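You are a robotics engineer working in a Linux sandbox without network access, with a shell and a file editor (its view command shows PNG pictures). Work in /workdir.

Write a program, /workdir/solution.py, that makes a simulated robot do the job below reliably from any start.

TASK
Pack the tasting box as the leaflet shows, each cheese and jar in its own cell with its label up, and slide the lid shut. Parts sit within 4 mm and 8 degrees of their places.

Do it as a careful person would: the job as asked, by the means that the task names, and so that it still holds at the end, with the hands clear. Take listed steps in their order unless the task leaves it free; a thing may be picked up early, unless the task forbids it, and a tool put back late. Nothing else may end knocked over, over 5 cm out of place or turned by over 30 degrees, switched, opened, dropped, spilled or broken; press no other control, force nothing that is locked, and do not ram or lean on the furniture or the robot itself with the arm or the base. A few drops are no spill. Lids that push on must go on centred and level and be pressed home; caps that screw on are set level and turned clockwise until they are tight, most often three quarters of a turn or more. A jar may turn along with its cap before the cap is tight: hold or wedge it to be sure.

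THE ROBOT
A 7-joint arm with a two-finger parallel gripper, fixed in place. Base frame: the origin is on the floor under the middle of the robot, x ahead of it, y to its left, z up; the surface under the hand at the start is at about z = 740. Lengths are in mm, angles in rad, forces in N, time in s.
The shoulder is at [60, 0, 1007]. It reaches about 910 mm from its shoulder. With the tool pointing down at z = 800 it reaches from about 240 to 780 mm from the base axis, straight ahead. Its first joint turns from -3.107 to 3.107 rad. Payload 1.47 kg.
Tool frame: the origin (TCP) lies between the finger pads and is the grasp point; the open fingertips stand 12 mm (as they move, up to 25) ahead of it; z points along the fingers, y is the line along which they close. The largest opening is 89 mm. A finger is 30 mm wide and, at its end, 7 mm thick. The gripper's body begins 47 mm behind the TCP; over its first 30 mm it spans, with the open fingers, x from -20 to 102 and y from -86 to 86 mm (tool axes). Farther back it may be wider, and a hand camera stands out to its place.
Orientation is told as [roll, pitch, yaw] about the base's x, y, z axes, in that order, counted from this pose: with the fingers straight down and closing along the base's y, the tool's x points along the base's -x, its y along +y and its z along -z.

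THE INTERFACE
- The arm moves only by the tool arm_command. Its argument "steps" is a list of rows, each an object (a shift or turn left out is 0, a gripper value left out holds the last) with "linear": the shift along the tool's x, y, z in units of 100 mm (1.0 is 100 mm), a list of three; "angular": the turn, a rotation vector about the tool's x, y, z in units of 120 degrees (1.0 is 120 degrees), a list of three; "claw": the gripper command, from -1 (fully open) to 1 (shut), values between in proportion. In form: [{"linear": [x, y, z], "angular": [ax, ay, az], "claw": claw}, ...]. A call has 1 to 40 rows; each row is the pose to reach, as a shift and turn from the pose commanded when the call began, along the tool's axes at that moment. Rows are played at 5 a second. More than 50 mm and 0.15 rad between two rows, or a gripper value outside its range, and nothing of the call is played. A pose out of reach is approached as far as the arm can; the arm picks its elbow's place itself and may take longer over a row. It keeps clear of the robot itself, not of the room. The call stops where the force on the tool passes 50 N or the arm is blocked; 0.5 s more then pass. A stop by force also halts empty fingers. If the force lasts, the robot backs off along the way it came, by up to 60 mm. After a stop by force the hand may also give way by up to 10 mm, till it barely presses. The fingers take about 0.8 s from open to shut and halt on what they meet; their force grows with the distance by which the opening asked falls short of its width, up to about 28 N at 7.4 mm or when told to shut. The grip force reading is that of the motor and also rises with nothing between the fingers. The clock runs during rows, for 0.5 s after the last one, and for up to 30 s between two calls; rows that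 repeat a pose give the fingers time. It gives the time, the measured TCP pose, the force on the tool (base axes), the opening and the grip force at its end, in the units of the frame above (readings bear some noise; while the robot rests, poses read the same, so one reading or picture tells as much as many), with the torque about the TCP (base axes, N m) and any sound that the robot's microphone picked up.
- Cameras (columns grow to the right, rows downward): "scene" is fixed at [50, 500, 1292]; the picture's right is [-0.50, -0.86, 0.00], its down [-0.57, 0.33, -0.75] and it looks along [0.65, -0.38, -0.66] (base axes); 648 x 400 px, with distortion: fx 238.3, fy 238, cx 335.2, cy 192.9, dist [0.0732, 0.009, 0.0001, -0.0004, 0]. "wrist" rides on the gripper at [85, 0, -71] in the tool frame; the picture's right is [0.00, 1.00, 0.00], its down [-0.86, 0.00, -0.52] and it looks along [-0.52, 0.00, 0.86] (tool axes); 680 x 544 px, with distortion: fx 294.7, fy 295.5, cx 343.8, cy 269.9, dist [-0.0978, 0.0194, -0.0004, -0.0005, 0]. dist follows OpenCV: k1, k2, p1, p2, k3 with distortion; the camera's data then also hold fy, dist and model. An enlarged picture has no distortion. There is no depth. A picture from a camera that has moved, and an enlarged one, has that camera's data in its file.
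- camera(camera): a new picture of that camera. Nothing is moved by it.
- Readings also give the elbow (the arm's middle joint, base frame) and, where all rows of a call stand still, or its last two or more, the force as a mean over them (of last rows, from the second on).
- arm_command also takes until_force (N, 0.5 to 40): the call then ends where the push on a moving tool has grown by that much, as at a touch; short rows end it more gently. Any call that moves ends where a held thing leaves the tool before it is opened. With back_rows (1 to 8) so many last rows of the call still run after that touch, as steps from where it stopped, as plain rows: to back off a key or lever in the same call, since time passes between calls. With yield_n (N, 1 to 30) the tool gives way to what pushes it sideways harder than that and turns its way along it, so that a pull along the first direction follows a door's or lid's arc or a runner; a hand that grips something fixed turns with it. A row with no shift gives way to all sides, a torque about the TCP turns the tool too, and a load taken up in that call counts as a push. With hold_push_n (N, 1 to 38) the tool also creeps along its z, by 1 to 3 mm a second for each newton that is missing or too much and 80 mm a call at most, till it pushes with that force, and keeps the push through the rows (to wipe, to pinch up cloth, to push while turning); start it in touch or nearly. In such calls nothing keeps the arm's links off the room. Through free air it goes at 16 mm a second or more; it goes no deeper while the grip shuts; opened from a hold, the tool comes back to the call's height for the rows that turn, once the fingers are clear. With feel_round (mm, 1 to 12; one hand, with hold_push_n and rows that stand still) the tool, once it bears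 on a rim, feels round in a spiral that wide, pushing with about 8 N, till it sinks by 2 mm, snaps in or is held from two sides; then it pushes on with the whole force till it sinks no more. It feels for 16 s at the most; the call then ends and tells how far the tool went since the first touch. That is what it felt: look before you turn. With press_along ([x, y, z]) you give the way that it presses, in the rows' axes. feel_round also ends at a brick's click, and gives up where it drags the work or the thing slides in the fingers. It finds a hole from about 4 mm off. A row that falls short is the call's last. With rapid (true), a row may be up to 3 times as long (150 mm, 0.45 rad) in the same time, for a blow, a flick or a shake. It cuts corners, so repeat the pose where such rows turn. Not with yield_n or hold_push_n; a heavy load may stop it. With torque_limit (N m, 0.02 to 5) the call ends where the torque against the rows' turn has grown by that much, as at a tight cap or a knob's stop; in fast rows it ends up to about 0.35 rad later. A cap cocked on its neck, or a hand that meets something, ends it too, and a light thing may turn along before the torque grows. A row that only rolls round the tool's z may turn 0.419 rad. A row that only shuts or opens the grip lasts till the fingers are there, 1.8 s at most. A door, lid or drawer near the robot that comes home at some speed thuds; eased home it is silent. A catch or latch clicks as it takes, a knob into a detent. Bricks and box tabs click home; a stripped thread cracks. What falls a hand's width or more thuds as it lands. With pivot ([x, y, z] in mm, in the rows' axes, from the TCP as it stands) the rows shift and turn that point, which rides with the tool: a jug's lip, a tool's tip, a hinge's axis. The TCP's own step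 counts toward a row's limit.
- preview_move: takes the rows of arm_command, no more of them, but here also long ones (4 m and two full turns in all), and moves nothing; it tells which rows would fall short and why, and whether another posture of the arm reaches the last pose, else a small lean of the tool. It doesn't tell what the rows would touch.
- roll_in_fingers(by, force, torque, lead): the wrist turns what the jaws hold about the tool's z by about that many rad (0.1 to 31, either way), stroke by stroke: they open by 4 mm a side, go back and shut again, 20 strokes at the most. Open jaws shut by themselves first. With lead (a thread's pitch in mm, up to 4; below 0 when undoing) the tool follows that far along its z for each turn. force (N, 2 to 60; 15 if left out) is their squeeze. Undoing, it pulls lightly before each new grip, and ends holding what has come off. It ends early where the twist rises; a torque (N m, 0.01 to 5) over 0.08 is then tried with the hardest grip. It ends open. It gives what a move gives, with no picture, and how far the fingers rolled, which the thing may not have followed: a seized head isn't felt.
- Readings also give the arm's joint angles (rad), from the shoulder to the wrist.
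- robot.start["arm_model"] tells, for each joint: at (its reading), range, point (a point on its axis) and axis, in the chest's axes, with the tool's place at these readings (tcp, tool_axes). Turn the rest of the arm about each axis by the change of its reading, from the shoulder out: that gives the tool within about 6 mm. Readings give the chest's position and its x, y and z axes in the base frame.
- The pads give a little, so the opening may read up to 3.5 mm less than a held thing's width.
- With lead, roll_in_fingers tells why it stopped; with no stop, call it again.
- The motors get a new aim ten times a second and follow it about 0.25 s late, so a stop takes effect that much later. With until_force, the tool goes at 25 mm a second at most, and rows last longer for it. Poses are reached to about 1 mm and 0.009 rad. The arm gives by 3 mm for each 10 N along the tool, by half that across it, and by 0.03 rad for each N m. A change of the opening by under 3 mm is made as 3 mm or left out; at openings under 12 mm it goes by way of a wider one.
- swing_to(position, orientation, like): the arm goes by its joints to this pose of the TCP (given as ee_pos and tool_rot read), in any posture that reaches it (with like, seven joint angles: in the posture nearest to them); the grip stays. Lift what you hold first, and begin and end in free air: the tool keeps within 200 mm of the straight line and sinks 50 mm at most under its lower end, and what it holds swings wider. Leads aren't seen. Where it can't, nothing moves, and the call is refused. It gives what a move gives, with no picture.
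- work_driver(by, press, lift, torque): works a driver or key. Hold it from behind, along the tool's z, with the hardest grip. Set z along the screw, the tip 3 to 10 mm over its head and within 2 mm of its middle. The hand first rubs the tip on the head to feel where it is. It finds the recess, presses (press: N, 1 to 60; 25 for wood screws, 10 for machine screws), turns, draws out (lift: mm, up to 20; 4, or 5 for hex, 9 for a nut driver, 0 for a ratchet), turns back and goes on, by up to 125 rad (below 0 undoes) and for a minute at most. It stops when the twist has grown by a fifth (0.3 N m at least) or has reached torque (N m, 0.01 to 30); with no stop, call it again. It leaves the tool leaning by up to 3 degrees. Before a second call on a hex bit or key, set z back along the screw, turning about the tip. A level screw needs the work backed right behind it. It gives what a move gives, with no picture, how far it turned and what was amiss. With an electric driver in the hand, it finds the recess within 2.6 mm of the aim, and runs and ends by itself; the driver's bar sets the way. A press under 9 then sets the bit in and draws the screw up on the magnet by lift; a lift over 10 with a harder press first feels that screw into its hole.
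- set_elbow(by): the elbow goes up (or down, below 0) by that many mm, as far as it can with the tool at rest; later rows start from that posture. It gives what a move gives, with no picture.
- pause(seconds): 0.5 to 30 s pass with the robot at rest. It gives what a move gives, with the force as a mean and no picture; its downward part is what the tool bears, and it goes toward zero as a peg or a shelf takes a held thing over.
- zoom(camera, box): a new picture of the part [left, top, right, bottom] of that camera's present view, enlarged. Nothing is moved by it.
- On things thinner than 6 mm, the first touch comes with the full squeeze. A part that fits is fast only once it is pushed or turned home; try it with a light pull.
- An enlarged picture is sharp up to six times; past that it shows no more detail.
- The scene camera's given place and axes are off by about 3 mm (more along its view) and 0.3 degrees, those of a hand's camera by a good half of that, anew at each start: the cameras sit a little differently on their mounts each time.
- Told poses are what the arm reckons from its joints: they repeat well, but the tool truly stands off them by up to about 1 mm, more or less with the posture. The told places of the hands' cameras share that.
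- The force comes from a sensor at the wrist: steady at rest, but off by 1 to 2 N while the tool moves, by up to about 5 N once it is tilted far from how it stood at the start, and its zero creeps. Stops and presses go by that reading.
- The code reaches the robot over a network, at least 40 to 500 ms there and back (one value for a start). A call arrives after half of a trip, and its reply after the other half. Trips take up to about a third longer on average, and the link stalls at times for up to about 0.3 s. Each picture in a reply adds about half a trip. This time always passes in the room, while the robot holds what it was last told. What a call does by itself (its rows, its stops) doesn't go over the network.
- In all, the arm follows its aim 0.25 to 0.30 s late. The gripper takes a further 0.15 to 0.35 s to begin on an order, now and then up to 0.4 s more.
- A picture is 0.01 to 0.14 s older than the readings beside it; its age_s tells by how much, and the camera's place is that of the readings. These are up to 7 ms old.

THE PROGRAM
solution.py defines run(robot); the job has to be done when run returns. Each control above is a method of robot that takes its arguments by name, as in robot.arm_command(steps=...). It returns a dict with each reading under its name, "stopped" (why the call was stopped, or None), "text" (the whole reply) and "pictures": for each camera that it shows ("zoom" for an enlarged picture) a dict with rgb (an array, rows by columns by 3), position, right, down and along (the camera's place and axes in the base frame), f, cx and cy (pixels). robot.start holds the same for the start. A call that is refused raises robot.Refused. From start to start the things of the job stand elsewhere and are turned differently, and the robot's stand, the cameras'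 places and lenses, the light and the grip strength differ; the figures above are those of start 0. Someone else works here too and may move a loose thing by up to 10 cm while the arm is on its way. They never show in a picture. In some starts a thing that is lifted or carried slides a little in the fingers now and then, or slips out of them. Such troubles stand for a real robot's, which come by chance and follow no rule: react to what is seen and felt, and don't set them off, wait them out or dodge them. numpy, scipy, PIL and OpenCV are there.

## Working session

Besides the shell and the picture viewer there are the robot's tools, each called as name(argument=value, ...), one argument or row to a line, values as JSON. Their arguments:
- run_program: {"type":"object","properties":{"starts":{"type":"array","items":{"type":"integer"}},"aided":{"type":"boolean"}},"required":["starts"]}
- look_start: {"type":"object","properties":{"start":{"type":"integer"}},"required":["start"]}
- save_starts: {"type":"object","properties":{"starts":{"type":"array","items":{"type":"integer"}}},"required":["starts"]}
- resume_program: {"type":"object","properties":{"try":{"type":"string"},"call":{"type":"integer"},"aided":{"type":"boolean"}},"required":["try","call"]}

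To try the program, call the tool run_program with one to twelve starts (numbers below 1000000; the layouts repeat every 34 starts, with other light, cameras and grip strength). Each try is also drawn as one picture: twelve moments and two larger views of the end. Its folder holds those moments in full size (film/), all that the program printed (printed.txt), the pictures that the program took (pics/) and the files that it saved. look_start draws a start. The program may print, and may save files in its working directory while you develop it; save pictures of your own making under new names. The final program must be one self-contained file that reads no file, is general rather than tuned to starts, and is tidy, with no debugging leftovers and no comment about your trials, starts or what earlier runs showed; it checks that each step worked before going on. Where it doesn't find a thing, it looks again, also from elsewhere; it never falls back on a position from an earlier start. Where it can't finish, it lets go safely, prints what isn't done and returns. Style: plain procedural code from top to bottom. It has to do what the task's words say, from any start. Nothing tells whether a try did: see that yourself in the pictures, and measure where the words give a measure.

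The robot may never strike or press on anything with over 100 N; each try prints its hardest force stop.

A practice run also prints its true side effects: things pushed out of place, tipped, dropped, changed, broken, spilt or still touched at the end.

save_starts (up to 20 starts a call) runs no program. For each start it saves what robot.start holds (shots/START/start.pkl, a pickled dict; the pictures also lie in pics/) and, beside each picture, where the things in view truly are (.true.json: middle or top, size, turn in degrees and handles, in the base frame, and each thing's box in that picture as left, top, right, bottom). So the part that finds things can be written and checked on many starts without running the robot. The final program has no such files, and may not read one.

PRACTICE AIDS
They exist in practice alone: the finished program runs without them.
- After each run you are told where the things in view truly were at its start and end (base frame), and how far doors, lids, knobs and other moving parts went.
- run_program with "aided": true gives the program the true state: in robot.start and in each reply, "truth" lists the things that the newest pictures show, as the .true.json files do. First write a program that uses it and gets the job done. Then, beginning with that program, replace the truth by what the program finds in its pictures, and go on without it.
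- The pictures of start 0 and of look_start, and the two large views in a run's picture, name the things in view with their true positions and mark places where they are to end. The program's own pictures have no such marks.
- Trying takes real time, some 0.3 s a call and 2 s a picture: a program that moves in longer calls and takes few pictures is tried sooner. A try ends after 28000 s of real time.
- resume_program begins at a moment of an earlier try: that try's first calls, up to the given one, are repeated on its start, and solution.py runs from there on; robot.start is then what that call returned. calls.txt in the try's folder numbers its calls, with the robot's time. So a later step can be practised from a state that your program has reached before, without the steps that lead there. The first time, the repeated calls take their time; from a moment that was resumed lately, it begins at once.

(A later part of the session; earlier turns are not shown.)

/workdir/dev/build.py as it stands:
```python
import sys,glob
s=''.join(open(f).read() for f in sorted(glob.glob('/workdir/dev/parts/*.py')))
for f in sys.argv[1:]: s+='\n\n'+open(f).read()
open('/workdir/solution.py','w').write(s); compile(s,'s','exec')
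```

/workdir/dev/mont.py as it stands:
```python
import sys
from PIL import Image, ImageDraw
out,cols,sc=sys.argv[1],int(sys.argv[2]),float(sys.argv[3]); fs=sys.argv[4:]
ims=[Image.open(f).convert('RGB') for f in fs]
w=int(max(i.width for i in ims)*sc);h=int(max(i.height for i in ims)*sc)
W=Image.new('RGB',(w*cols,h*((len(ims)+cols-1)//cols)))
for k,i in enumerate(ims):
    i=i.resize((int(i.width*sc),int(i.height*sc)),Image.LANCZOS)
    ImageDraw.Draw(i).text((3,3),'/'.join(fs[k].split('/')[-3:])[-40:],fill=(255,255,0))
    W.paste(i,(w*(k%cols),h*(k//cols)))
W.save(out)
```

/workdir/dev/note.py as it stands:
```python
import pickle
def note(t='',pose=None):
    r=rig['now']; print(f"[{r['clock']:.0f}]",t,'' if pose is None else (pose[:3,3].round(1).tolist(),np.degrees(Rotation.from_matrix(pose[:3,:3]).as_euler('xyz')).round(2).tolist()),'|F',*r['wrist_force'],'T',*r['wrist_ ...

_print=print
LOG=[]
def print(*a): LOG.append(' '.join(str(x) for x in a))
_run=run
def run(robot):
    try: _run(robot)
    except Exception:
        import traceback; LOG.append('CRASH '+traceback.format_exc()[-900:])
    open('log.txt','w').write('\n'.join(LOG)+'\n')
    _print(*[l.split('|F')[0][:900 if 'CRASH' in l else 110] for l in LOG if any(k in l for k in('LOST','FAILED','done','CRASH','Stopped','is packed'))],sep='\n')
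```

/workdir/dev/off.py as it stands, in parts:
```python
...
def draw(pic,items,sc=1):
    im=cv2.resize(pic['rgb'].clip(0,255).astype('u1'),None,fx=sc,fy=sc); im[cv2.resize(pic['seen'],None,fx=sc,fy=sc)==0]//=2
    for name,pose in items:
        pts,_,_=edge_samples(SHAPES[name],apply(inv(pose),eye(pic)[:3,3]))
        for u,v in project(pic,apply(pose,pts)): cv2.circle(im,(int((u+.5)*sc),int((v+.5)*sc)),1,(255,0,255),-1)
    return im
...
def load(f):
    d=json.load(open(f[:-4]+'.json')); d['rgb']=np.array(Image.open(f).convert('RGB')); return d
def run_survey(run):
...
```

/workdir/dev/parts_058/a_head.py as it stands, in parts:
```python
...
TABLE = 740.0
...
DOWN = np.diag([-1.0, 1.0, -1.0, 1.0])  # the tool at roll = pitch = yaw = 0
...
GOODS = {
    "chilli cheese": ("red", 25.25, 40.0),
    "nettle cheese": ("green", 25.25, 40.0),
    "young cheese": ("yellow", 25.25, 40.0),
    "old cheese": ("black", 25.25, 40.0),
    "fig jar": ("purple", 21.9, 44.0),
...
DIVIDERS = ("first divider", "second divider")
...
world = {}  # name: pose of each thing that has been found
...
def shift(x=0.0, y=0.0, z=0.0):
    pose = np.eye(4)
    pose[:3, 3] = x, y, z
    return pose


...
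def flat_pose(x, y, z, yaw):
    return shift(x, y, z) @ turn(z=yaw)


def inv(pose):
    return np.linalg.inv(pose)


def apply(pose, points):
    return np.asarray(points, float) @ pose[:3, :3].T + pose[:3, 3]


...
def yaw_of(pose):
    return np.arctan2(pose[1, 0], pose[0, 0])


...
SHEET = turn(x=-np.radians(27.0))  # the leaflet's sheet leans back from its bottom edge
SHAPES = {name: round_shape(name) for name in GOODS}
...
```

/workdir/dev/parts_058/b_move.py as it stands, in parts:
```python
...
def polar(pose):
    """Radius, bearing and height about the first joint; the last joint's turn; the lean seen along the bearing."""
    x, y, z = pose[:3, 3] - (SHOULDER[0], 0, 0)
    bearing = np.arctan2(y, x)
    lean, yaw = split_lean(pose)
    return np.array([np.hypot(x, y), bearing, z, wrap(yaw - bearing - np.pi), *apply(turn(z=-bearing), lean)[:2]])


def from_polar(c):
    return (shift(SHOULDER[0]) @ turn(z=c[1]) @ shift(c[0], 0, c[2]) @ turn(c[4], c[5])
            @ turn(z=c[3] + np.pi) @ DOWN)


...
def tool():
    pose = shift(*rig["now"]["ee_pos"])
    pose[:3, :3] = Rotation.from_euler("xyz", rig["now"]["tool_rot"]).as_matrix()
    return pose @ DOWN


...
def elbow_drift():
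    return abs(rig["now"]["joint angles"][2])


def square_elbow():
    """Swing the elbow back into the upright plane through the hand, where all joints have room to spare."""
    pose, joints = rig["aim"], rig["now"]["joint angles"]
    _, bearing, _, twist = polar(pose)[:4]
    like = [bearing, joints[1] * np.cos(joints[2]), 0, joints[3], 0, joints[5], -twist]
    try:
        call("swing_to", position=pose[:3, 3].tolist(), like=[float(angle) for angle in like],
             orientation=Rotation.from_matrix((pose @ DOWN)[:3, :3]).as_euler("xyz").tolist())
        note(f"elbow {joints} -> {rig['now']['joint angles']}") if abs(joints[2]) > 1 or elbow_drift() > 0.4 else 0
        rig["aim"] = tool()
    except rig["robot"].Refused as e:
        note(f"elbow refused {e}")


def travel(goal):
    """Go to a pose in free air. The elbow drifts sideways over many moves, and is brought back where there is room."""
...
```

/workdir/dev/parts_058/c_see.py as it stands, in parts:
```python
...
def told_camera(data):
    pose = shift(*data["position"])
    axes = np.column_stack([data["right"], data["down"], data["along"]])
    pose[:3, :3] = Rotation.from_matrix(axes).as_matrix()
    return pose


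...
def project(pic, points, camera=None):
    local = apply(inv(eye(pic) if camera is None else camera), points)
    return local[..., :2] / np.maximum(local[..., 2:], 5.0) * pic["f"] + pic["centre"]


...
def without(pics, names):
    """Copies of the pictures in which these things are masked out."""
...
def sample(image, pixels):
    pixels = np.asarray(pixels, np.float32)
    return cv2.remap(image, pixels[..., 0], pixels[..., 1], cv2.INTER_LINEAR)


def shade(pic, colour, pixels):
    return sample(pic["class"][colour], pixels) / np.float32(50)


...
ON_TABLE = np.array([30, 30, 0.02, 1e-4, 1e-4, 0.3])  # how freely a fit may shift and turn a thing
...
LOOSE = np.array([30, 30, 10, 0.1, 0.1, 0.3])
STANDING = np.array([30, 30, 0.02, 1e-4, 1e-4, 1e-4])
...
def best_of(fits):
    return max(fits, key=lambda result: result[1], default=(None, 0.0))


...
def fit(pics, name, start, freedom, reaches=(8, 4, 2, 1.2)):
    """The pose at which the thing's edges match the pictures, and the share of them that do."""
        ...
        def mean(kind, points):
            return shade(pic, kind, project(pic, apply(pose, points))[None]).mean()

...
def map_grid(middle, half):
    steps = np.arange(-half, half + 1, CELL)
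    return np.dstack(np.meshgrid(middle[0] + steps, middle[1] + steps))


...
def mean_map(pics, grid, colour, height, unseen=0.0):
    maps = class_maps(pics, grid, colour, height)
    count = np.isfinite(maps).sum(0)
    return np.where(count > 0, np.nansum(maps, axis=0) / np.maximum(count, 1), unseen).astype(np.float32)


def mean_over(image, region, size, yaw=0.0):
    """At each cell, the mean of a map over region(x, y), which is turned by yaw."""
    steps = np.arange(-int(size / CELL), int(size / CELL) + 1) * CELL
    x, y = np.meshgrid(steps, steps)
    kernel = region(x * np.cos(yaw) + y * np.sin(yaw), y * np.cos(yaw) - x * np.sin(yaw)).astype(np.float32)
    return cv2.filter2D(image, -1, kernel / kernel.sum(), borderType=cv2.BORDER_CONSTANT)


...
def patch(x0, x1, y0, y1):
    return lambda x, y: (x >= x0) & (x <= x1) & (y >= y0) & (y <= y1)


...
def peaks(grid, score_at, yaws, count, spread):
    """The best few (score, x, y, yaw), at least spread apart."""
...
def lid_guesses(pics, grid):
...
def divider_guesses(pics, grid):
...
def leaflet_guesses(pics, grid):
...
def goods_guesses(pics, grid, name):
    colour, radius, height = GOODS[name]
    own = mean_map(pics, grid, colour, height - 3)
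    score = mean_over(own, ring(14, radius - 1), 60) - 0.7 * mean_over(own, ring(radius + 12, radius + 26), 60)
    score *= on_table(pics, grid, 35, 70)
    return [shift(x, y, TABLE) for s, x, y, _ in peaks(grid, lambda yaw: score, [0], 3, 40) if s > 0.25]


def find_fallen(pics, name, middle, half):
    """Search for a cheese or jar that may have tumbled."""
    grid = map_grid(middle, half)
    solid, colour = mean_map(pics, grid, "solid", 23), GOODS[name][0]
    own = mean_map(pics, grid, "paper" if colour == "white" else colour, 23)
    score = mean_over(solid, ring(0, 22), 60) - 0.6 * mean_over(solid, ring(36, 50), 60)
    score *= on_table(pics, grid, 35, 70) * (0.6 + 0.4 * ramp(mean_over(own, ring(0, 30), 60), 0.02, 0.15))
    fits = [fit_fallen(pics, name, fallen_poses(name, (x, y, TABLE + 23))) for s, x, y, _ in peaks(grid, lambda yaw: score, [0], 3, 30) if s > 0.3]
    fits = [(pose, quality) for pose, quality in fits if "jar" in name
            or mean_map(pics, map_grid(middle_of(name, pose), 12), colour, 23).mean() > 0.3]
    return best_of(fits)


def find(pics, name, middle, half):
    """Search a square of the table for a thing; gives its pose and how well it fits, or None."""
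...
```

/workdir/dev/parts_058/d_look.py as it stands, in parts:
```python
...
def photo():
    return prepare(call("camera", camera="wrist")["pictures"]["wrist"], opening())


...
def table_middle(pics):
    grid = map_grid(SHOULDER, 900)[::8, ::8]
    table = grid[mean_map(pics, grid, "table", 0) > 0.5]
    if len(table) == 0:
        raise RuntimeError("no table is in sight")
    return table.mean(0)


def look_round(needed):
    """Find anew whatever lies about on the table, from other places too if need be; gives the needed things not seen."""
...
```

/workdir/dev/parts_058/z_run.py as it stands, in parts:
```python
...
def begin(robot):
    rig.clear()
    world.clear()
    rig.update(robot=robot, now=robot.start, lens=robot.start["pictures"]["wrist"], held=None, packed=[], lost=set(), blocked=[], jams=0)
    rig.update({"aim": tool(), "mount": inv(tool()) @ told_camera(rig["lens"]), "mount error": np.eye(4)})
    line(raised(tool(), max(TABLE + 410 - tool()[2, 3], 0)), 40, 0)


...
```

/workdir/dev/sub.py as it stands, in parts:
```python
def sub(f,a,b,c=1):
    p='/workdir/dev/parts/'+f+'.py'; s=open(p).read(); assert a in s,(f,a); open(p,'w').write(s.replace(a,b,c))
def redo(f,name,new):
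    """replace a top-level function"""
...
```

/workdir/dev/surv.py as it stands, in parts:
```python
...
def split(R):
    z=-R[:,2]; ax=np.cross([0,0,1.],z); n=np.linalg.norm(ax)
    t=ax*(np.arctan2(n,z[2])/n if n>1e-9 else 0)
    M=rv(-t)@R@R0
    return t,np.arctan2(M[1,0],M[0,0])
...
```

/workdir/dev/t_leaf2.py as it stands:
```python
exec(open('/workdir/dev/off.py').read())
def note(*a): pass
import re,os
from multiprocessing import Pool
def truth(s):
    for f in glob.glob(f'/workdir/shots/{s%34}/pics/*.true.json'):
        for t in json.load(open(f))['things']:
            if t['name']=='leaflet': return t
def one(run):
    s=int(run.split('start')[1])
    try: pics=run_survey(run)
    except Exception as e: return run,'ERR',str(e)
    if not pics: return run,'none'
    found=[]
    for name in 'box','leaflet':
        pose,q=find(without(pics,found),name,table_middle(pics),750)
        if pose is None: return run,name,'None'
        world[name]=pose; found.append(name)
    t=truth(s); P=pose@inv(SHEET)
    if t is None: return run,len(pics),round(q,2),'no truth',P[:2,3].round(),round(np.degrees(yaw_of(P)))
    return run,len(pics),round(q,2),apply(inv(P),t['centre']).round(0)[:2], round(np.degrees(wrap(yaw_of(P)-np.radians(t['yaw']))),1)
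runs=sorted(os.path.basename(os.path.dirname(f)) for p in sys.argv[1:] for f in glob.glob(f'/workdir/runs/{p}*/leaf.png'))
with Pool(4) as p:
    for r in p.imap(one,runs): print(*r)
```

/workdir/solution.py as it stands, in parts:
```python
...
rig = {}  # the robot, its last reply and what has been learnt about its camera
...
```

View /workdir/dev/m.png

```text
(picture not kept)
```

```bash
cd /workdir && cat > dev/t_leaf3.py <<'E'
exec(open('/workdir/dev/off.py').read())
def note(*a): pass
ims=[]
for run in sys.argv[1:]:
    pics=run_survey(run)
    pose,q=find(pics,'box',table_middle(pics),750); world['box']=pose
    rest=without(pics,['box'])
    grid=map_grid(table_middle(pics),750)
    print(run,table_middle(pics).round())
    best=[]
    for g in leaflet_guesses(rest,grid):
        p,q=fit(rest,'leaflet',g,ON_TABLE,(14,8,4,2)); best.append((p,q))
        X,Z=np.meshgrid(np.arange(-200,201,10.0),np.arange(10,290,10.0)); P=apply(p,np.dstack([X,0*X,Z]))
        n=pa=ta=0
        for pic in rest:
            px=project(pic,P); s=sample(pic['seen'],px)>0
            n+=s.sum(); pa+=shade(pic,'paper',px)[s].sum(); ta+=shade(pic,'table',px)[s].sum()
        print('  ',g[:2,3].round(),round(np.degrees(yaw_of(g))),'->',p[:2,3].round(),round(np.degrees(yaw_of(p))),round(q,2),'n',n,'paper',round(pa/max(n,1),2),'table',round(ta/max(n,1),2))
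    ims+= [cv2.resize(draw(pic,[('leaflet',best_of(best)[0])]),None,fx=.55,fy=.55) for pic in pics]
while len(ims)%4: ims.append(0*ims[0])
Image.fromarray(np.vstack([np.hstack(ims[k:k+4]) for k in range(0,len(ims),4)])).save('dev/m.png')
E
time python3 dev/t_leaf3.py 053_start91 051_start74
```

```text
053_start91 [502. 221.]
   [ 793. -151.] -31 -> [ 801. -156.] -30 0.39 n 736 paper 0.85 table 0.01
   [ 757. -130.] -31 -> [ 769. -137.] -30 0.37 n 890 paper 0.77 table 0.01
   [ 721. -109.] -31 -> [ 729. -113.] -30 0.34 n 1054 paper 0.7 table 0.01
   [ 829. -172.] -28 -> [ 835. -176.] -30 0.4 n 573 paper 0.9 table 0.01
   [685. -88.] -31 -> [ 724. -111.] -30 0.35 n 1068 paper 0.69 table 0.0
   [ 865. -190.] -28 -> [ 868. -195.] -30 0.41 n 428 paper 0.94 table 0.0
051_start74 [ 145. -495.]
   [ 136. -633.] 175 -> [ 133. -635.] 173 0.59 n 5056 paper 0.54 table 0.0
   [ 178. -639.] 172 -> [ 181. -641.] 173 0.42 n 4857 paper 0.52 table 0.06
   [  94. -627.] 175 -> [ 104. -632.] 173 0.4 n 5146 paper 0.52 table 0.04
   [ 220. -645.] 172 -> [ 226. -646.] 173 0.41 n 4616 paper 0.48 table 0.13
   [  52. -624.] 175 -> [  38. -624.] 173 0.32 n 5271 paper 0.43 table 0.17
   [ 262. -651.] 172 -> [ 265. -650.] 173 0.34 n 4376 paper 0.45 table 0.19
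real	0m17.723s
user	0m18.260s
sys	0m0.184s
```

View /workdir/dev/m.png

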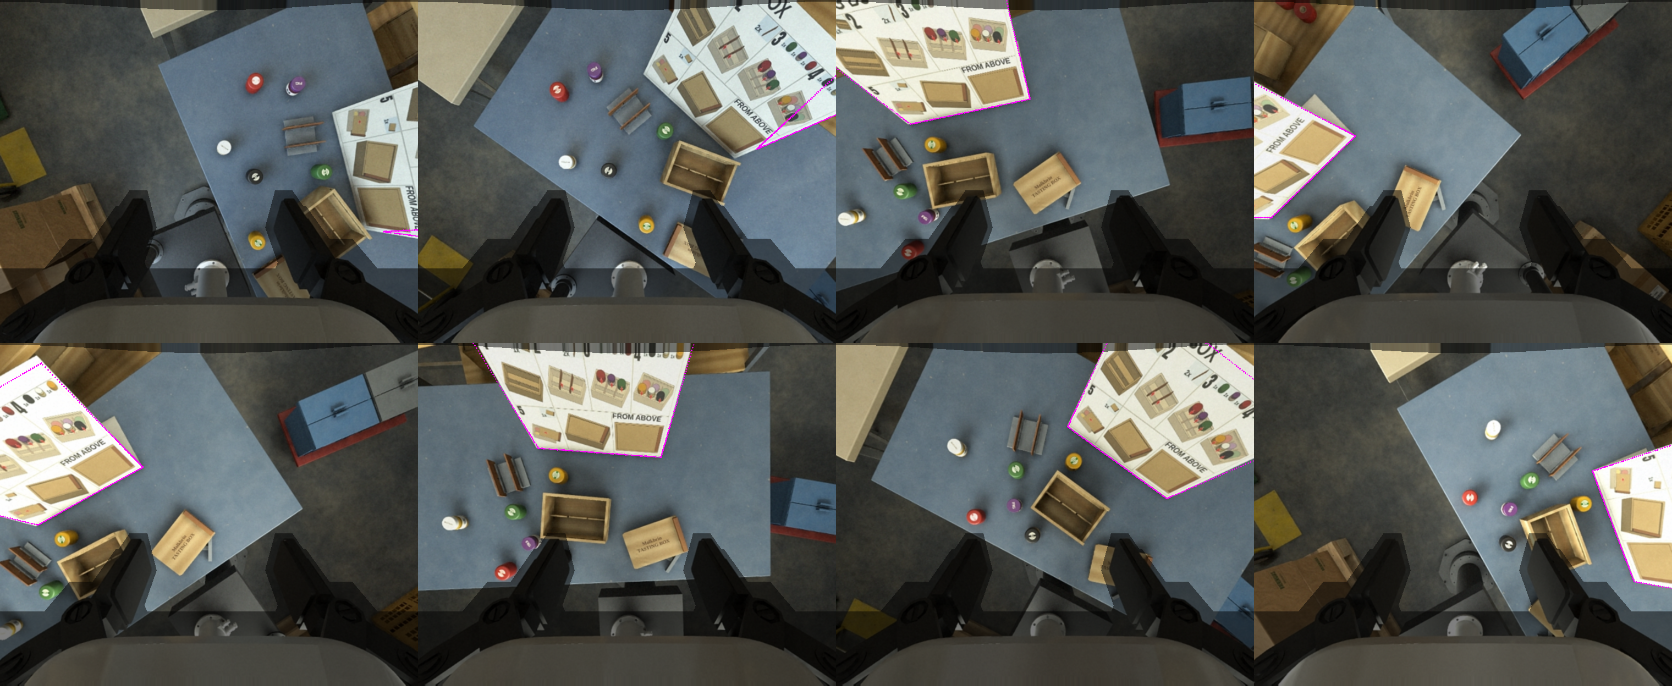

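```bash
cd /workdir && cat dev/sub.py && cat > dev/e.py <<'E'
exec(open('/workdir/dev/sub.py').read())
redo('c_see','leaflet_guesses','''def find_leaflet(pics, grid):
    """Search for the leaflet by its bottom edge. Another edge may pass for that, so the fit that explains most counts."""
    paper, table = mean_map(pics, grid, "paper", 3, 0.2), mean_map(pics, grid, "table", 3, 0.3)
    bare = mean_map(pics, grid, "table", 3)

    def score(yaw):
        return (mean_over(paper, patch(-210, 210, 0, 14), 240, yaw) * mean_over(table, patch(-210, 210, -18, 0), 240, yaw)
                - mean_over(bare, patch(-210, 210, 6, 60), 240, yaw)
                - 0.25 * mean_over(paper, lambda x, y: patch(212, 235, -10, 14)(np.abs(x), y), 240, yaw))

    def explained(result):
        outline = apply(result[0], SHAPES["leaflet"]["edges"][0])
        return result[1] ** 2 * sum(sample(pic["seen"], project(pic, outline)[None]).sum() for pic in pics)

    sectors = sorted((peaks(grid, score, yaws, 6, 40) for yaws in np.array_split(np.arange(0, 2 * np.pi, 0.05), 9)), reverse=True)
    fits = [fit(pics, "leaflet", flat_pose(x, y, TABLE, yaw) @ SHEET, ON_TABLE, (14, 8, 4, 2))
            for sector in sectors[:3] for s, x, y, yaw in sector if s > 0]
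    return max(fits, key=explained, default=(None, 0.0))
''')
sub('c_see','''    grid = map_grid(middle, half)
    if name in GOODS:
        guesses, freedom = goods_guesses(pics, grid, name), STANDING
    elif name in DIVIDERS:
        guesses, freedom = divider_guesses(pics, grid), ON_TABLE
    else:
        guess, freedom = {"box": (box_guesses, ON_TABLE), "lid": (lid_guesses, LOOSE),
                          "leaflet": (leaflet_guesses, ON_TABLE)}[name]
        guesses = guess(pics, grid)
''','''    grid = map_grid(middle, half)
    if name == "leaflet":
        return find_leaflet(pics, grid)
    if name in GOODS:
        guesses, freedom = goods_guesses(pics, grid, name), STANDING
    elif name == "lid":
        guesses, freedom = lid_guesses(pics, grid), LOOSE
    else:
        guesses, freedom = (box_guesses if name == "box" else divider_guesses)(pics, grid), ON_TABLE
''')
E
python3 dev/e.py && sed -i 's/with Pool(4)/with Pool(2)/' dev/t_leaf2.py && time python3 dev/t_leaf2.py 049 051 053 058
```

```text
def sub(f,a,b,c=1):
    p='/workdir/dev/parts/'+f+'.py'; s=open(p).read(); assert a in s,(f,a); open(p,'w').write(s.replace(a,b,c))
def redo(f,name,new):
    """replace a top-level function"""
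    import re
    p='/workdir/dev/parts/'+f+'.py'; s=open(p).read()
    m=re.search(r'^def '+name+r'\(.*?(?=^\S|\Z)',s[:],re.S|re.M) 
    i=s.index('def '+name+'('); m=re.search(r'\n\n\n(?=\S)|\n\Z',s[i:]); j=i+m.start()
    if new.strip(): s=s[:i]+new.strip('\n')+s[j:]
    else: s=s[:i].rstrip('\n')+s[j:]
    open(p,'w').write(s)
049_start33 3 0.62 no truth [686. 254.] -83
049_start34 5 0.63 [ 1. 96.] -0.3
049_start36 4 0.67 no truth [816. 137.] -80
049_start41 4 0.68 no truth [791. 146.] -89
049_start43 4 0.52 no truth [665. 148.] -93
049_start47 4 0.65 [ 4. 95.] 0.3
049_start48 4 0.61 no truth [812.  84.] -90
049_start50 4 0.46 no truth [697. 371.] -93
049_start52 5 0.59 [ 2. 94.] 0.6
049_start63 7 0.39 no truth [658.  82.] -92
051_start68 2 0.73 [ 0. 95.] -0.5
051_start69 3 0.83 no truth [822. 346.] -40
051_start70 4 0.59 no truth [818. 138.] -80
051_start71 4 0.59 no truth [757. 231.] -93
051_start72 3 0.72 no truth [816. 285.] -50
051_start74 6 0.59 no truth [ 133. -635.] 173
051_start75 4 0.65 no truth [789. 148.] -89
051_start77 5 0.56 no truth [659. 149.] -93
051_start78 5 0.36 [-1. 95.] -0.1
051_start79 4 0.67 no truth [780. 213.] -95
051_start80 4 0.55 [ 1. 95.] -0.1
051_start81 4 0.65 [-0. 96.] 0.5
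053_start78 5 0.37 [-2. 96.] 0.1
053_start82 4 0.67 no truth [809.  80.] -89
053_start83 4 0.73 no truth [782.  39.] -83
053_start84 4 0.52 no truth [699. 370.] -93
053_start85 4 0.78 no truth [798. 248.] -91
053_start86 4 0.56 [ 0. 96.] 0.6
053_start88 4 0.67 no truth [759. 212.] -87
053_start89 4 0.59 [ 1. 92.] 0.1
053_start90 5 0.46 no truth [712. 131.] -89
053_start91 2 0.61 [-0. 94.] -0.1
053_start92 4 0.71 no truth [711.  90.] -89
058_start100 5 0.54 no truth [698. 235.] -84
058_start101 5 0.66 no truth [684. 252.] -84
058_start102 5 0.66 [-1. 97.] -0.4
058_start83 4 0.72 no truth [782.  39.] -83
058_start87 4 0.53 [-1. 96.] -0.4
058_start93 4 0.46 no truth [752. 160.] -89
058_start94 4 0.75 no truth [766.  -9.] -84
058_start95 5 0.61 no truth [618. -36.] -88
058_start96 5 0.67 no truth [658. 219.] -97
058_start97 5 0.5 no truth [656.  81.] -93
058_start98 5 0.47 [ 3. 94.] -0.3
058_start99 5 0.51 [ 0. 95.] 0.7
real	3m38.103s
user	7m3.930s
sys	0m1.244s
```

```bash
cd /workdir && python3 - <<'E'
import glob,json,numpy as np,cv2
from PIL import Image
exec(open('/workdir/dev/off.py').read())
L={1:(822,346,-40),2:(816,137,-80),4:(816,285,-50),14:(810,82,-89)}
X,Z=np.meshgrid(np.arange(-210,210,.7),np.arange(297,120,-.7))
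rows=[]
for k,(x,y,yaw) in L.items():
    P=apply(flat_pose(x,y,TABLE,np.radians(yaw))@SHEET,np.dstack([X,0*X,Z]))
    c=[]
    for run in glob.glob('/workdir/runs/0[3-5]*'):
        if 'start' not in run or int(run.split('start')[1])%34!=k: continue
        for f in glob.glob(run+'/pics/*_wrist.json'):
            d=json.load(open(f))
            if 'dist' not in d: continue
            cam=told_camera(d); loc=apply(inv(cam),P[::20,300::20].reshape(-1,3))
            if loc[:,2].min()<100: continue
            px=loc[:,:2]/loc[:,2:]*d['f']+(d['cx'],d['cy'])
            ok=((px>0)&(px<(680,300))).all(1).mean()
            c.append((round(ok,1),np.ptp(px[:,0])*np.ptp(px[:,1]),f))
    if not c: print(k,'none'); continue
    ok,_,f=max(c); print(k,ok,f)
    d=load(f[:-5]+'.png'); loc=apply(inv(told_camera(d)),P); n=loc[...,:2]/loc[...,2:]; r2=(n**2).sum(2,keepdims=True)
    px=n*(1+d['dist'][0]*r2+d['dist'][1]*r2**2)*d['f']+(d['cx'],d['cy'])
    rows.append(sample(d['rgb'],px))
Image.fromarray(np.vstack([np.hstack(rows[:2]),np.hstack(rows[2:])])).save('/workdir/dev/m.png')
E
```

```text
1 0.0 /workdir/runs/032_start1/pics/011_wrist.json
2 0.1 /workdir/runs/049_start36/pics/088_wrist.json
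4 0.0 /workdir/runs/035_start4/pics/284_wrist.json
14 0.4 /workdir/runs/033_start14/pics/399_wrist.json
```

View /workdir/dev/m.png

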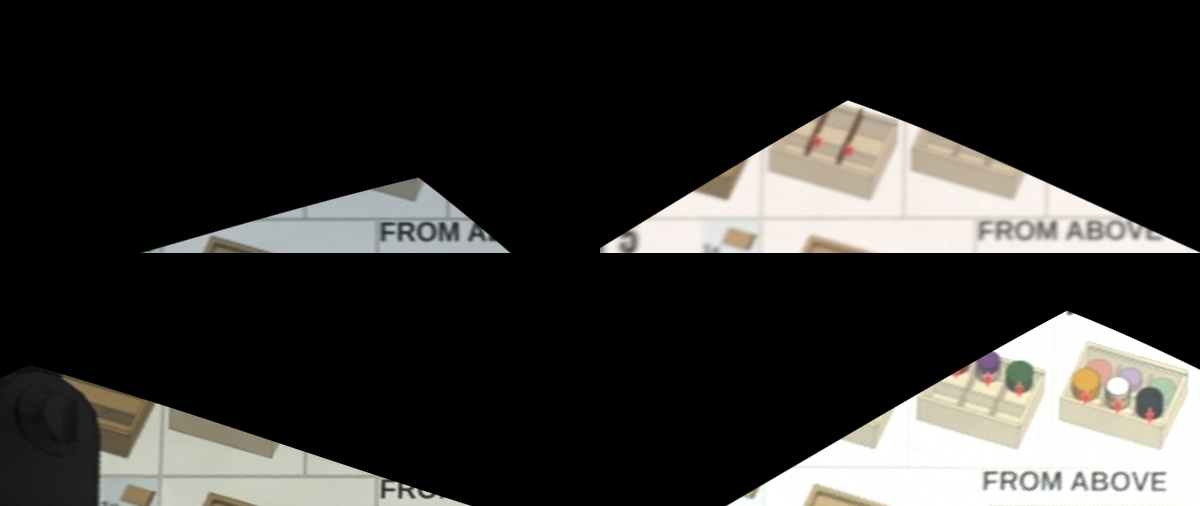

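```bash
cd /workdir && cat > dev/x20.py <<'E'
def run(robot):
    begin(robot)
    look_round(["leaflet"])
    bearing=polar(shift(*world['leaflet'][:3,3])@DOWN)[1]
    travel(from_polar([480,bearing,1150,0,0,-1.1]))
    p=photo()
    X,Z=np.meshgrid(np.arange(-210,210,.7),np.arange(297,120,-.7)); P=apply(world['leaflet'],np.dstack([X,0*X,Z]))
    cv2.imwrite('leafb.png',sample(p['rgb'],project(p,P))[...,::-1].clip(0,255).astype('uint8'))
E
python3 dev/build.py dev/note.py dev/x20.py
```

```text
(no output)
```

run_program(
  starts=[1,2,4],
  aided=true,
)

```text
start 1: the program ran to its end; ended at 42 s after 11 calls; force stops 0; side effects: none; picture: runs/059_start1/film.png
truly, at the start (base frame, mm): open tasting box middle [700.0, 237.0, 773.0], turned 159.0 degrees; cross divider middle [539.0, 428.0, 761.0], turned -65.0 degrees; cross divider middle [564.0, 373.0, 761.0], turned -65.0 degrees; baby chilli cheese middle [387.0, 443.0, 760.0], turned -10.0 degrees; mini fig jam jar middle [244.0, 346.0, 762.0], turned 91.0 degrees; baby nettle cheese middle [362.0, 358.0, 760.0], turned -135.0 degrees; baby young cheese middle [352.0, 550.0, 760.0], turned -150.0 degrees; mini mustard jar middle [537.0, 95.0, 762.0], turned 55.0 degrees; baby old cheese middle [665.0, 33.0, 760.0], turned -177.0 degrees; sliding box lid middle [930.0, 31.0, 758.0], turned -143.0 degrees
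truly, at the end (base frame, mm): open tasting box middle [700.0, 237.0, 773.0], turned 159.0 degrees; cross divider middle [539.0, 428.0, 761.0], turned -65.0 degrees; cross divider middle [564.0, 373.0, 761.0], turned -65.0 degrees; baby chilli cheese middle [387.0, 443.0, 760.0], turned -10.0 degrees; mini fig jam jar middle [244.0, 346.0, 762.0], turned 91.0 degrees; baby nettle cheese middle [362.0, 358.0, 760.0], turned -135.0 degrees; baby young cheese middle [352.0, 550.0, 760.0], turned -150.0 degrees; mini mustard jar middle [537.0, 95.0, 762.0], turned 55.0 degrees; baby old cheese middle [665.0, 33.0, 760.0], turned -177.0 degrees; sliding box lid middle [930.0, 31.0, 758.0], turned -143.0 degrees

start 2: the program ran to its end; ended at 46 s after 18 calls; force stops 0; side effects: none; picture: runs/059_start2/film.png
truly, at the start (base frame, mm): open tasting box middle [661.0, 157.0, 773.0], turned 69.0 degrees; cross divider middle [635.0, 473.0, 761.0], turned -89.0 degrees; cross divider middle [636.0, 413.0, 761.0], turned -89.0 degrees; baby chilli cheese middle [459.0, 661.0, 760.0], turned -148.0 degrees; mini fig jam jar middle [492.0, 210.0, 762.0], turned 70.0 degrees; baby nettle cheese middle [661.0, 560.0, 760.0], turned 2.0 degrees; baby young cheese middle [512.0, 376.0, 760.0], turned -114.0 degrees; mini mustard jar middle [486.0, 541.0, 762.0], turned 0.0 degrees; baby old cheese middle [422.0, 303.0, 760.0], turned -31.0 degrees; sliding box lid middle [625.0, -217.0, 760.0], turned -130.0 degrees; lid rest middle [575.0, -138.0, 747.0], turned -67.0 degrees
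truly, at the end (base frame, mm): open tasting box middle [661.0, 157.0, 773.0], turned 69.0 degrees; cross divider middle [635.0, 473.0, 761.0], turned -89.0 degrees; cross divider middle [636.0, 413.0, 761.0], turned -89.0 degrees; baby chilli cheese middle [459.0, 661.0, 760.0], turned -148.0 degrees; mini fig jam jar middle [492.0, 210.0, 762.0], turned 70.0 degrees; baby nettle cheese middle [661.0, 560.0, 760.0], turned 2.0 degrees; baby young cheese middle [512.0, 376.0, 760.0], turned -114.0 degrees; mini mustard jar middle [486.0, 541.0, 762.0], turned 0.0 degrees; baby old cheese middle [422.0, 303.0, 760.0], turned -31.0 degrees; sliding box lid middle [625.0, -217.0, 760.0], turned -130.0 degrees

start 4: the program ran to its end; ended at 35 s after 9 calls; force stops 0; side effects: none; picture: runs/059_start4/film.png
truly, at the start (base frame, mm): open tasting box middle [612.0, 118.0, 773.0], turned -105.0 degrees; cross divider middle [544.0, 366.0, 761.0], turned -38.0 degrees; cross divider middle [592.0, 330.0, 761.0], turned -38.0 degrees; baby chilli cheese middle [348.0, 478.0, 760.0], turned -58.0 degrees; mini fig jam jar middle [517.0, 475.0, 762.0], turned -37.0 degrees; baby nettle cheese middle [389.0, 356.0, 760.0], turned 31.0 degrees; baby young cheese middle [331.0, 291.0, 760.0], turned 16.0 degrees; mini mustard jar middle [450.0, 50.0, 762.0], turned 53.0 degrees; baby old cheese middle [409.0, 246.0, 760.0], turned 147.0 degrees; sliding box lid middle [804.0, -64.0, 760.0], turned 13.0 degrees
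truly, at the end (base frame, mm): open tasting box middle [612.0, 118.0, 773.0], turned -105.0 degrees; cross divider middle [544.0, 366.0, 761.0], turned -38.0 degrees; cross divider middle [592.0, 330.0, 761.0], turned -38.0 degrees; baby chilli cheese middle [348.0, 478.0, 760.0], turned -58.0 degrees; mini fig jam jar middle [517.0, 475.0, 762.0], turned -37.0 degrees; baby nettle cheese middle [389.0, 356.0, 760.0], turned 31.0 degrees; baby young cheese middle [331.0, 291.0, 760.0], turned 16.0 degrees; mini mustard jar middle [450.0, 50.0, 762.0], turned 53.0 degrees; baby old cheese middle [409.0, 246.0, 760.0], turned 147.0 degrees; sliding box lid middle [804.0, -64.0, 760.0], turned 13.0 degrees; divider block middle [568.0, 348.0, 748.0], turned -38.0 degrees
```

```bash
cd /workdir && python3 dev/mont.py dev/m.png 3 1 runs/059*/leafb.png
```

```text
(no output)
```

View /workdir/dev/m.png

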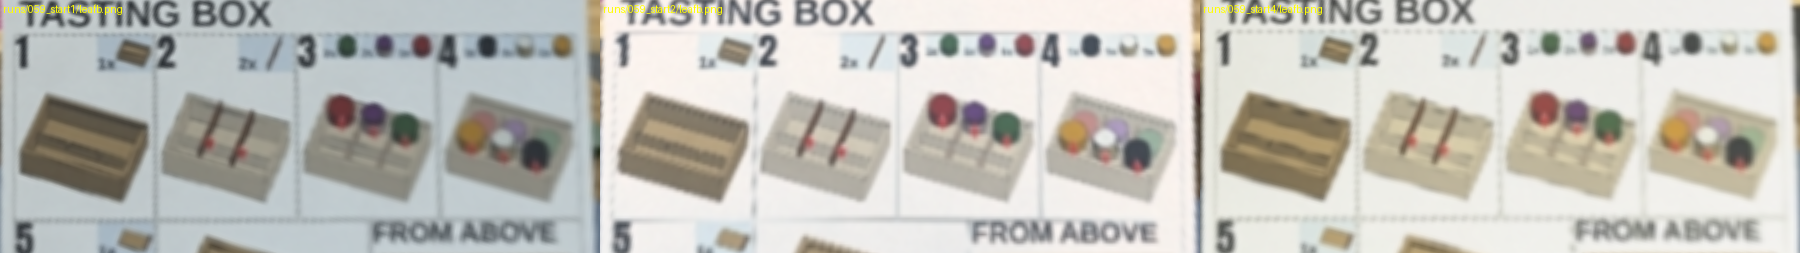

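```bash
cd /workdir && cat > dev/e.py <<'E'
exec(open('/workdir/dev/sub.py').read())
sub('b_move','''        note(f"elbow {joints} -> {rig['now']['joint angles']}") if abs(joints[2]) > 1 or elbow_drift() > 0.4 else 0
        rig["aim"] = tool()
    except rig["robot"].Refused as e:
        note(f"elbow refused {e}")
''','''    except rig["robot"].Refused:
        note("elbow refused")
        return
    rig["aim"] = tool()
''') if 'def square_elbow' in open('/workdir/dev/parts/b_move.py').read() else 0
E
python3 dev/e.py; cat > dev/final.py <<'E'
import ast,glob,re,builtins
src=''.join(open(f).read() for f in sorted(glob.glob('/workdir/dev/parts/*.py')))
lines=src.split('\n'); drop=set()
for n in ast.walk(ast.parse(src)):
    if isinstance(n,ast.Expr) and lines[n.lineno-1].strip().startswith('note('): drop|=set(range(n.lineno-1,n.end_lineno))
out='\n'.join(l for i,l in enumerate(lines) if i not in drop)
tree=ast.parse(out); open('/workdir/solution.py','w').write(out)
assert 'note(' not in out
loads=[n.id for n in ast.walk(tree) if isinstance(n,ast.Name) and isinstance(n.ctx,ast.Load)]
top=set()
for n in tree.body:
    if isinstance(n,ast.FunctionDef): names=[n.name]
    elif isinstance(n,ast.Assign): names=[m.id for t in n.targets for m in ast.walk(t) if isinstance(m,ast.Name)]
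    elif isinstance(n,(ast.Import,ast.ImportFrom)): names=[a.asname or a.name for a in n.names]
    else: names=[]
    for m in names:
        if m in top: print('twice',m)
        top.add(m)
        if m not in loads and m!='run': print('unused top',m)
for f in tree.body:
    if not isinstance(f,ast.FunctionDef): continue
    st={n.id for n in ast.walk(f) if isinstance(n,ast.Name) and isinstance(n.ctx,ast.Store)}|{n.arg for n in ast.walk(f) if isinstance(n,ast.arg)}|{n.name for n in ast.walk(f) if isinstance(n,(ast.FunctionDef,ast.ExceptHandler)) and n is not f and n.name}
    ld={n.id for n in ast.walk(f) if isinstance(n,ast.Name) and isinstance(n.ctx,ast.Load)}
    if st-ld-{'_'}: print('unused in',f.name,st-ld-{'_'})
    if ld-st-top-set(dir(builtins)): print('UNDEFINED in',f.name,ld-st-top-set(dir(builtins)))
    if st&top: print('shadows in',f.name,st&top)
L=out.split('\n'); print(len(L),'lines;',sum(len(l)>120 for l in L),'over 120;',max(map(len,L)),'longest')
E
python3 dev/final.py; awk 'length>120{print FILENAME":"FNR": "length}' solution.py | tr '\n' ' '
```

```text
shadows in outline_samples {'ring'}
shadows in lid_guesses {'lift'}
unused in goods_guesses {'yaw'}
unused in find_fallen {'yaw'}
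unused in find_in_box {'yaw'}
unused in find_perched {'yaw'}
shadows in draw_in_cell {'spot'}
shadows in straighten {'spot'}
shadows in line_up {'slid'}
2324 lines; 33 over 120; 147 longest
solution.py:26: 121 solution.py:219: 121 solution.py:621: 122 solution.py:760: 127 solution.py:769: 132 solution.py:836: 122 solution.py:853: 122 solution.py:867: 123 solution.py:882: 125 solution.py:887: 122 solution.py:892: 122 solution.py:900: 130 solution.py:921: 147 solution.py:947: 122 solution.py:953: 132 solution.py:963: 132 solution.py:1019: 123 solution.py:1087: 121 solution.py:1133: 127 solution.py:1214: 121 solution.py:1541: 129 solution.py:1593: 122 solution.py:1594: 127 solution.py:1634: 129 solution.py:1646: 121 solution.py:1847: 121 solution.py:1899: 139 solution.py:1923: 123 solution.py:1932: 122 solution.py:2128: 125 solution.py:2138: 121 solution.py:2151: 121 solution.py:2288: 137 
```

```bash
cd /workdir && awk 'length>120{print FNR": "$0}' solution.py
```

```text
26: ASKEW = (-0.008, -0.006, 0.087)  # the lid's roll, pitch and yaw as it enters: one corner of its nose leads and is lowest
219: SHAPES.update({name: dict(plate_shape(DIVIDER, "brown", 14), fallen=plate_shape(DIVIDER, "brown")) for name in DIVIDERS})
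621:     visible = ray_hits(origin, unit(points - origin), shape["slabs"]).min(1) > np.linalg.norm(points - origin, axis=1) - 1
760:     fits = [fit(pics, name, start, freedom_at(name, start) if freedom is None else freedom, (14, 8, 4, 2)) for start in starts]
769:     return [shift(*middle) @ shift(z=level) @ attitude @ shift(z=-GOODS[name][2] / 2) for attitude, level in zip(attitudes, levels)]
836:     """How surely each cell lies on the work table, by its outline and a ring round the cell, and not far out of reach."""
853:     guesses = [flat_pose(x, y, TABLE, yaw + flip) for s, x, y, yaw in peaks(grid, score, np.arange(0, np.pi, 0.07), 2, 40)
867:     return [flat_pose(x, y, TABLE + lift, yaw) for s, x, y, yaw in peaks(grid, score, np.arange(0, 2 * np.pi, 0.09), 2, 40)
882:                     for s, x, y, yaw in peaks(grid, score, np.arange(0, np.pi, 0.06), 3, 45) if s > 0.15 + 0.04 * (half - 4)]
887:     """Search for the leaflet by its bottom edge. Another edge may pass for that, so the fit that explains most counts."""
892:         return (mean_over(paper, patch(-210, 210, 0, 14), 240, yaw) * mean_over(table, patch(-210, 210, -18, 0), 240, yaw)
900:     sectors = sorted((peaks(grid, score, yaws, 6, 40) for yaws in np.array_split(np.arange(0, 2 * np.pi, 0.05), 9)), reverse=True)
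921:     fits = [fit_fallen(pics, name, fallen_poses(name, (x, y, TABLE + 23))) for s, x, y, _ in peaks(grid, lambda yaw: score, [0], 3, 30) if s > 0.3]
947:     """A fitted pose, made exactly level if it nearly is, and set on the table or the box's floor if it nearly touches."""
953:     if name == "lid" or name in GOODS and abs(pose[2, 2]) < 0.9 or np.linalg.norm(lean) > (0.5 if middle[2] < ground + 4 else 0.07):
963:     leaning = best_of(fit(pics, name, shift(*middle) @ turn(z=yaw) @ turn(y=0.5) @ turn(z=-yaw) @ shift(z=-20), FREE, (14, 8, 4, 2))
1019:         ways = [turn(z=yaw) @ turn(y=pitch) @ shift(-HANDLE_X, 0, -12) for yaw in (0, np.pi) for pitch in (-0.35, 0, 0.35)]
1087:     """Find anew whatever lies about on the table, from other places too if need be; gives the needed things not seen."""
1133:     """A long thing's pose and how well it fits, given that it may be off along its length, which its long edges don't show."""
1214:     return [pose for pose in poses if clearance(apply(pose, hand_points(FULL_OPEN))) > 25] or views_of(name, height + 40)
1541:         if all(reach_margin(pose) > 10 for pose in poses) and all(clearance(apply(pose, points), [name]) > 12 for pose in poses):
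1593:     if outline[:, 2].max() > TABLE + (22 if name == "lid" else 6):  # what it lies on may come along, unless it slides off
1594:         steps = [step for step in steps[:72] if np.linalg.norm(step) < 41 or name == "lid" and step @ world[name][:3, 0] < -56]
1634:     poses = [box @ upright(x, y, z, yaw) for x, y, z in ((290, 12, 80), (290, 12, 115), (190, 0, 80), (85, 0, 80), (60, 0, 150))]
1646:     """The least move over bare table that brings the box to a suitable place: a grasp and the box's poses on the way."""
1847:     walls = [turn(z=yaw) @ shift(x, 66) for yaw in (0, np.pi) for x in (0, 35, -35)] + [turn(z=np.pi / 2) @ shift(0, 96)]
1899:     ways = [[world["box"] @ upright(*spot, top, yaw) for spot in (middle[:2], to)] for yaw in (np.array([0, 2, 1, 3]) + along) * np.pi / 2]
1923:         if take(name, lambda: best_grasp(name, round_grasps(name, leans, round_yaws(name) + across, depth), width), width):
1932:         world[name], world[other] = world[other], world[name]  # they are alike, and the one that stands may be in the way
2128:     return np.array([np.dot(reply["wrist_force"], world["box"][:3, 0]), -np.dot(reply["wrist_torque"], world["box"][:3, 1])])
2138:     """Carry the lid from the rim to the box's open end; gives whether it still sits in the fingers as it was gripped."""
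2151:     """Lead the lid's nose into the grooves; gives whether it is under their lips and hasn't just pushed the box away."""
2288:     rig.update(robot=robot, now=robot.start, lens=robot.start["pictures"]["wrist"], held=None, packed=[], lost=set(), blocked=[], jams=0)
```

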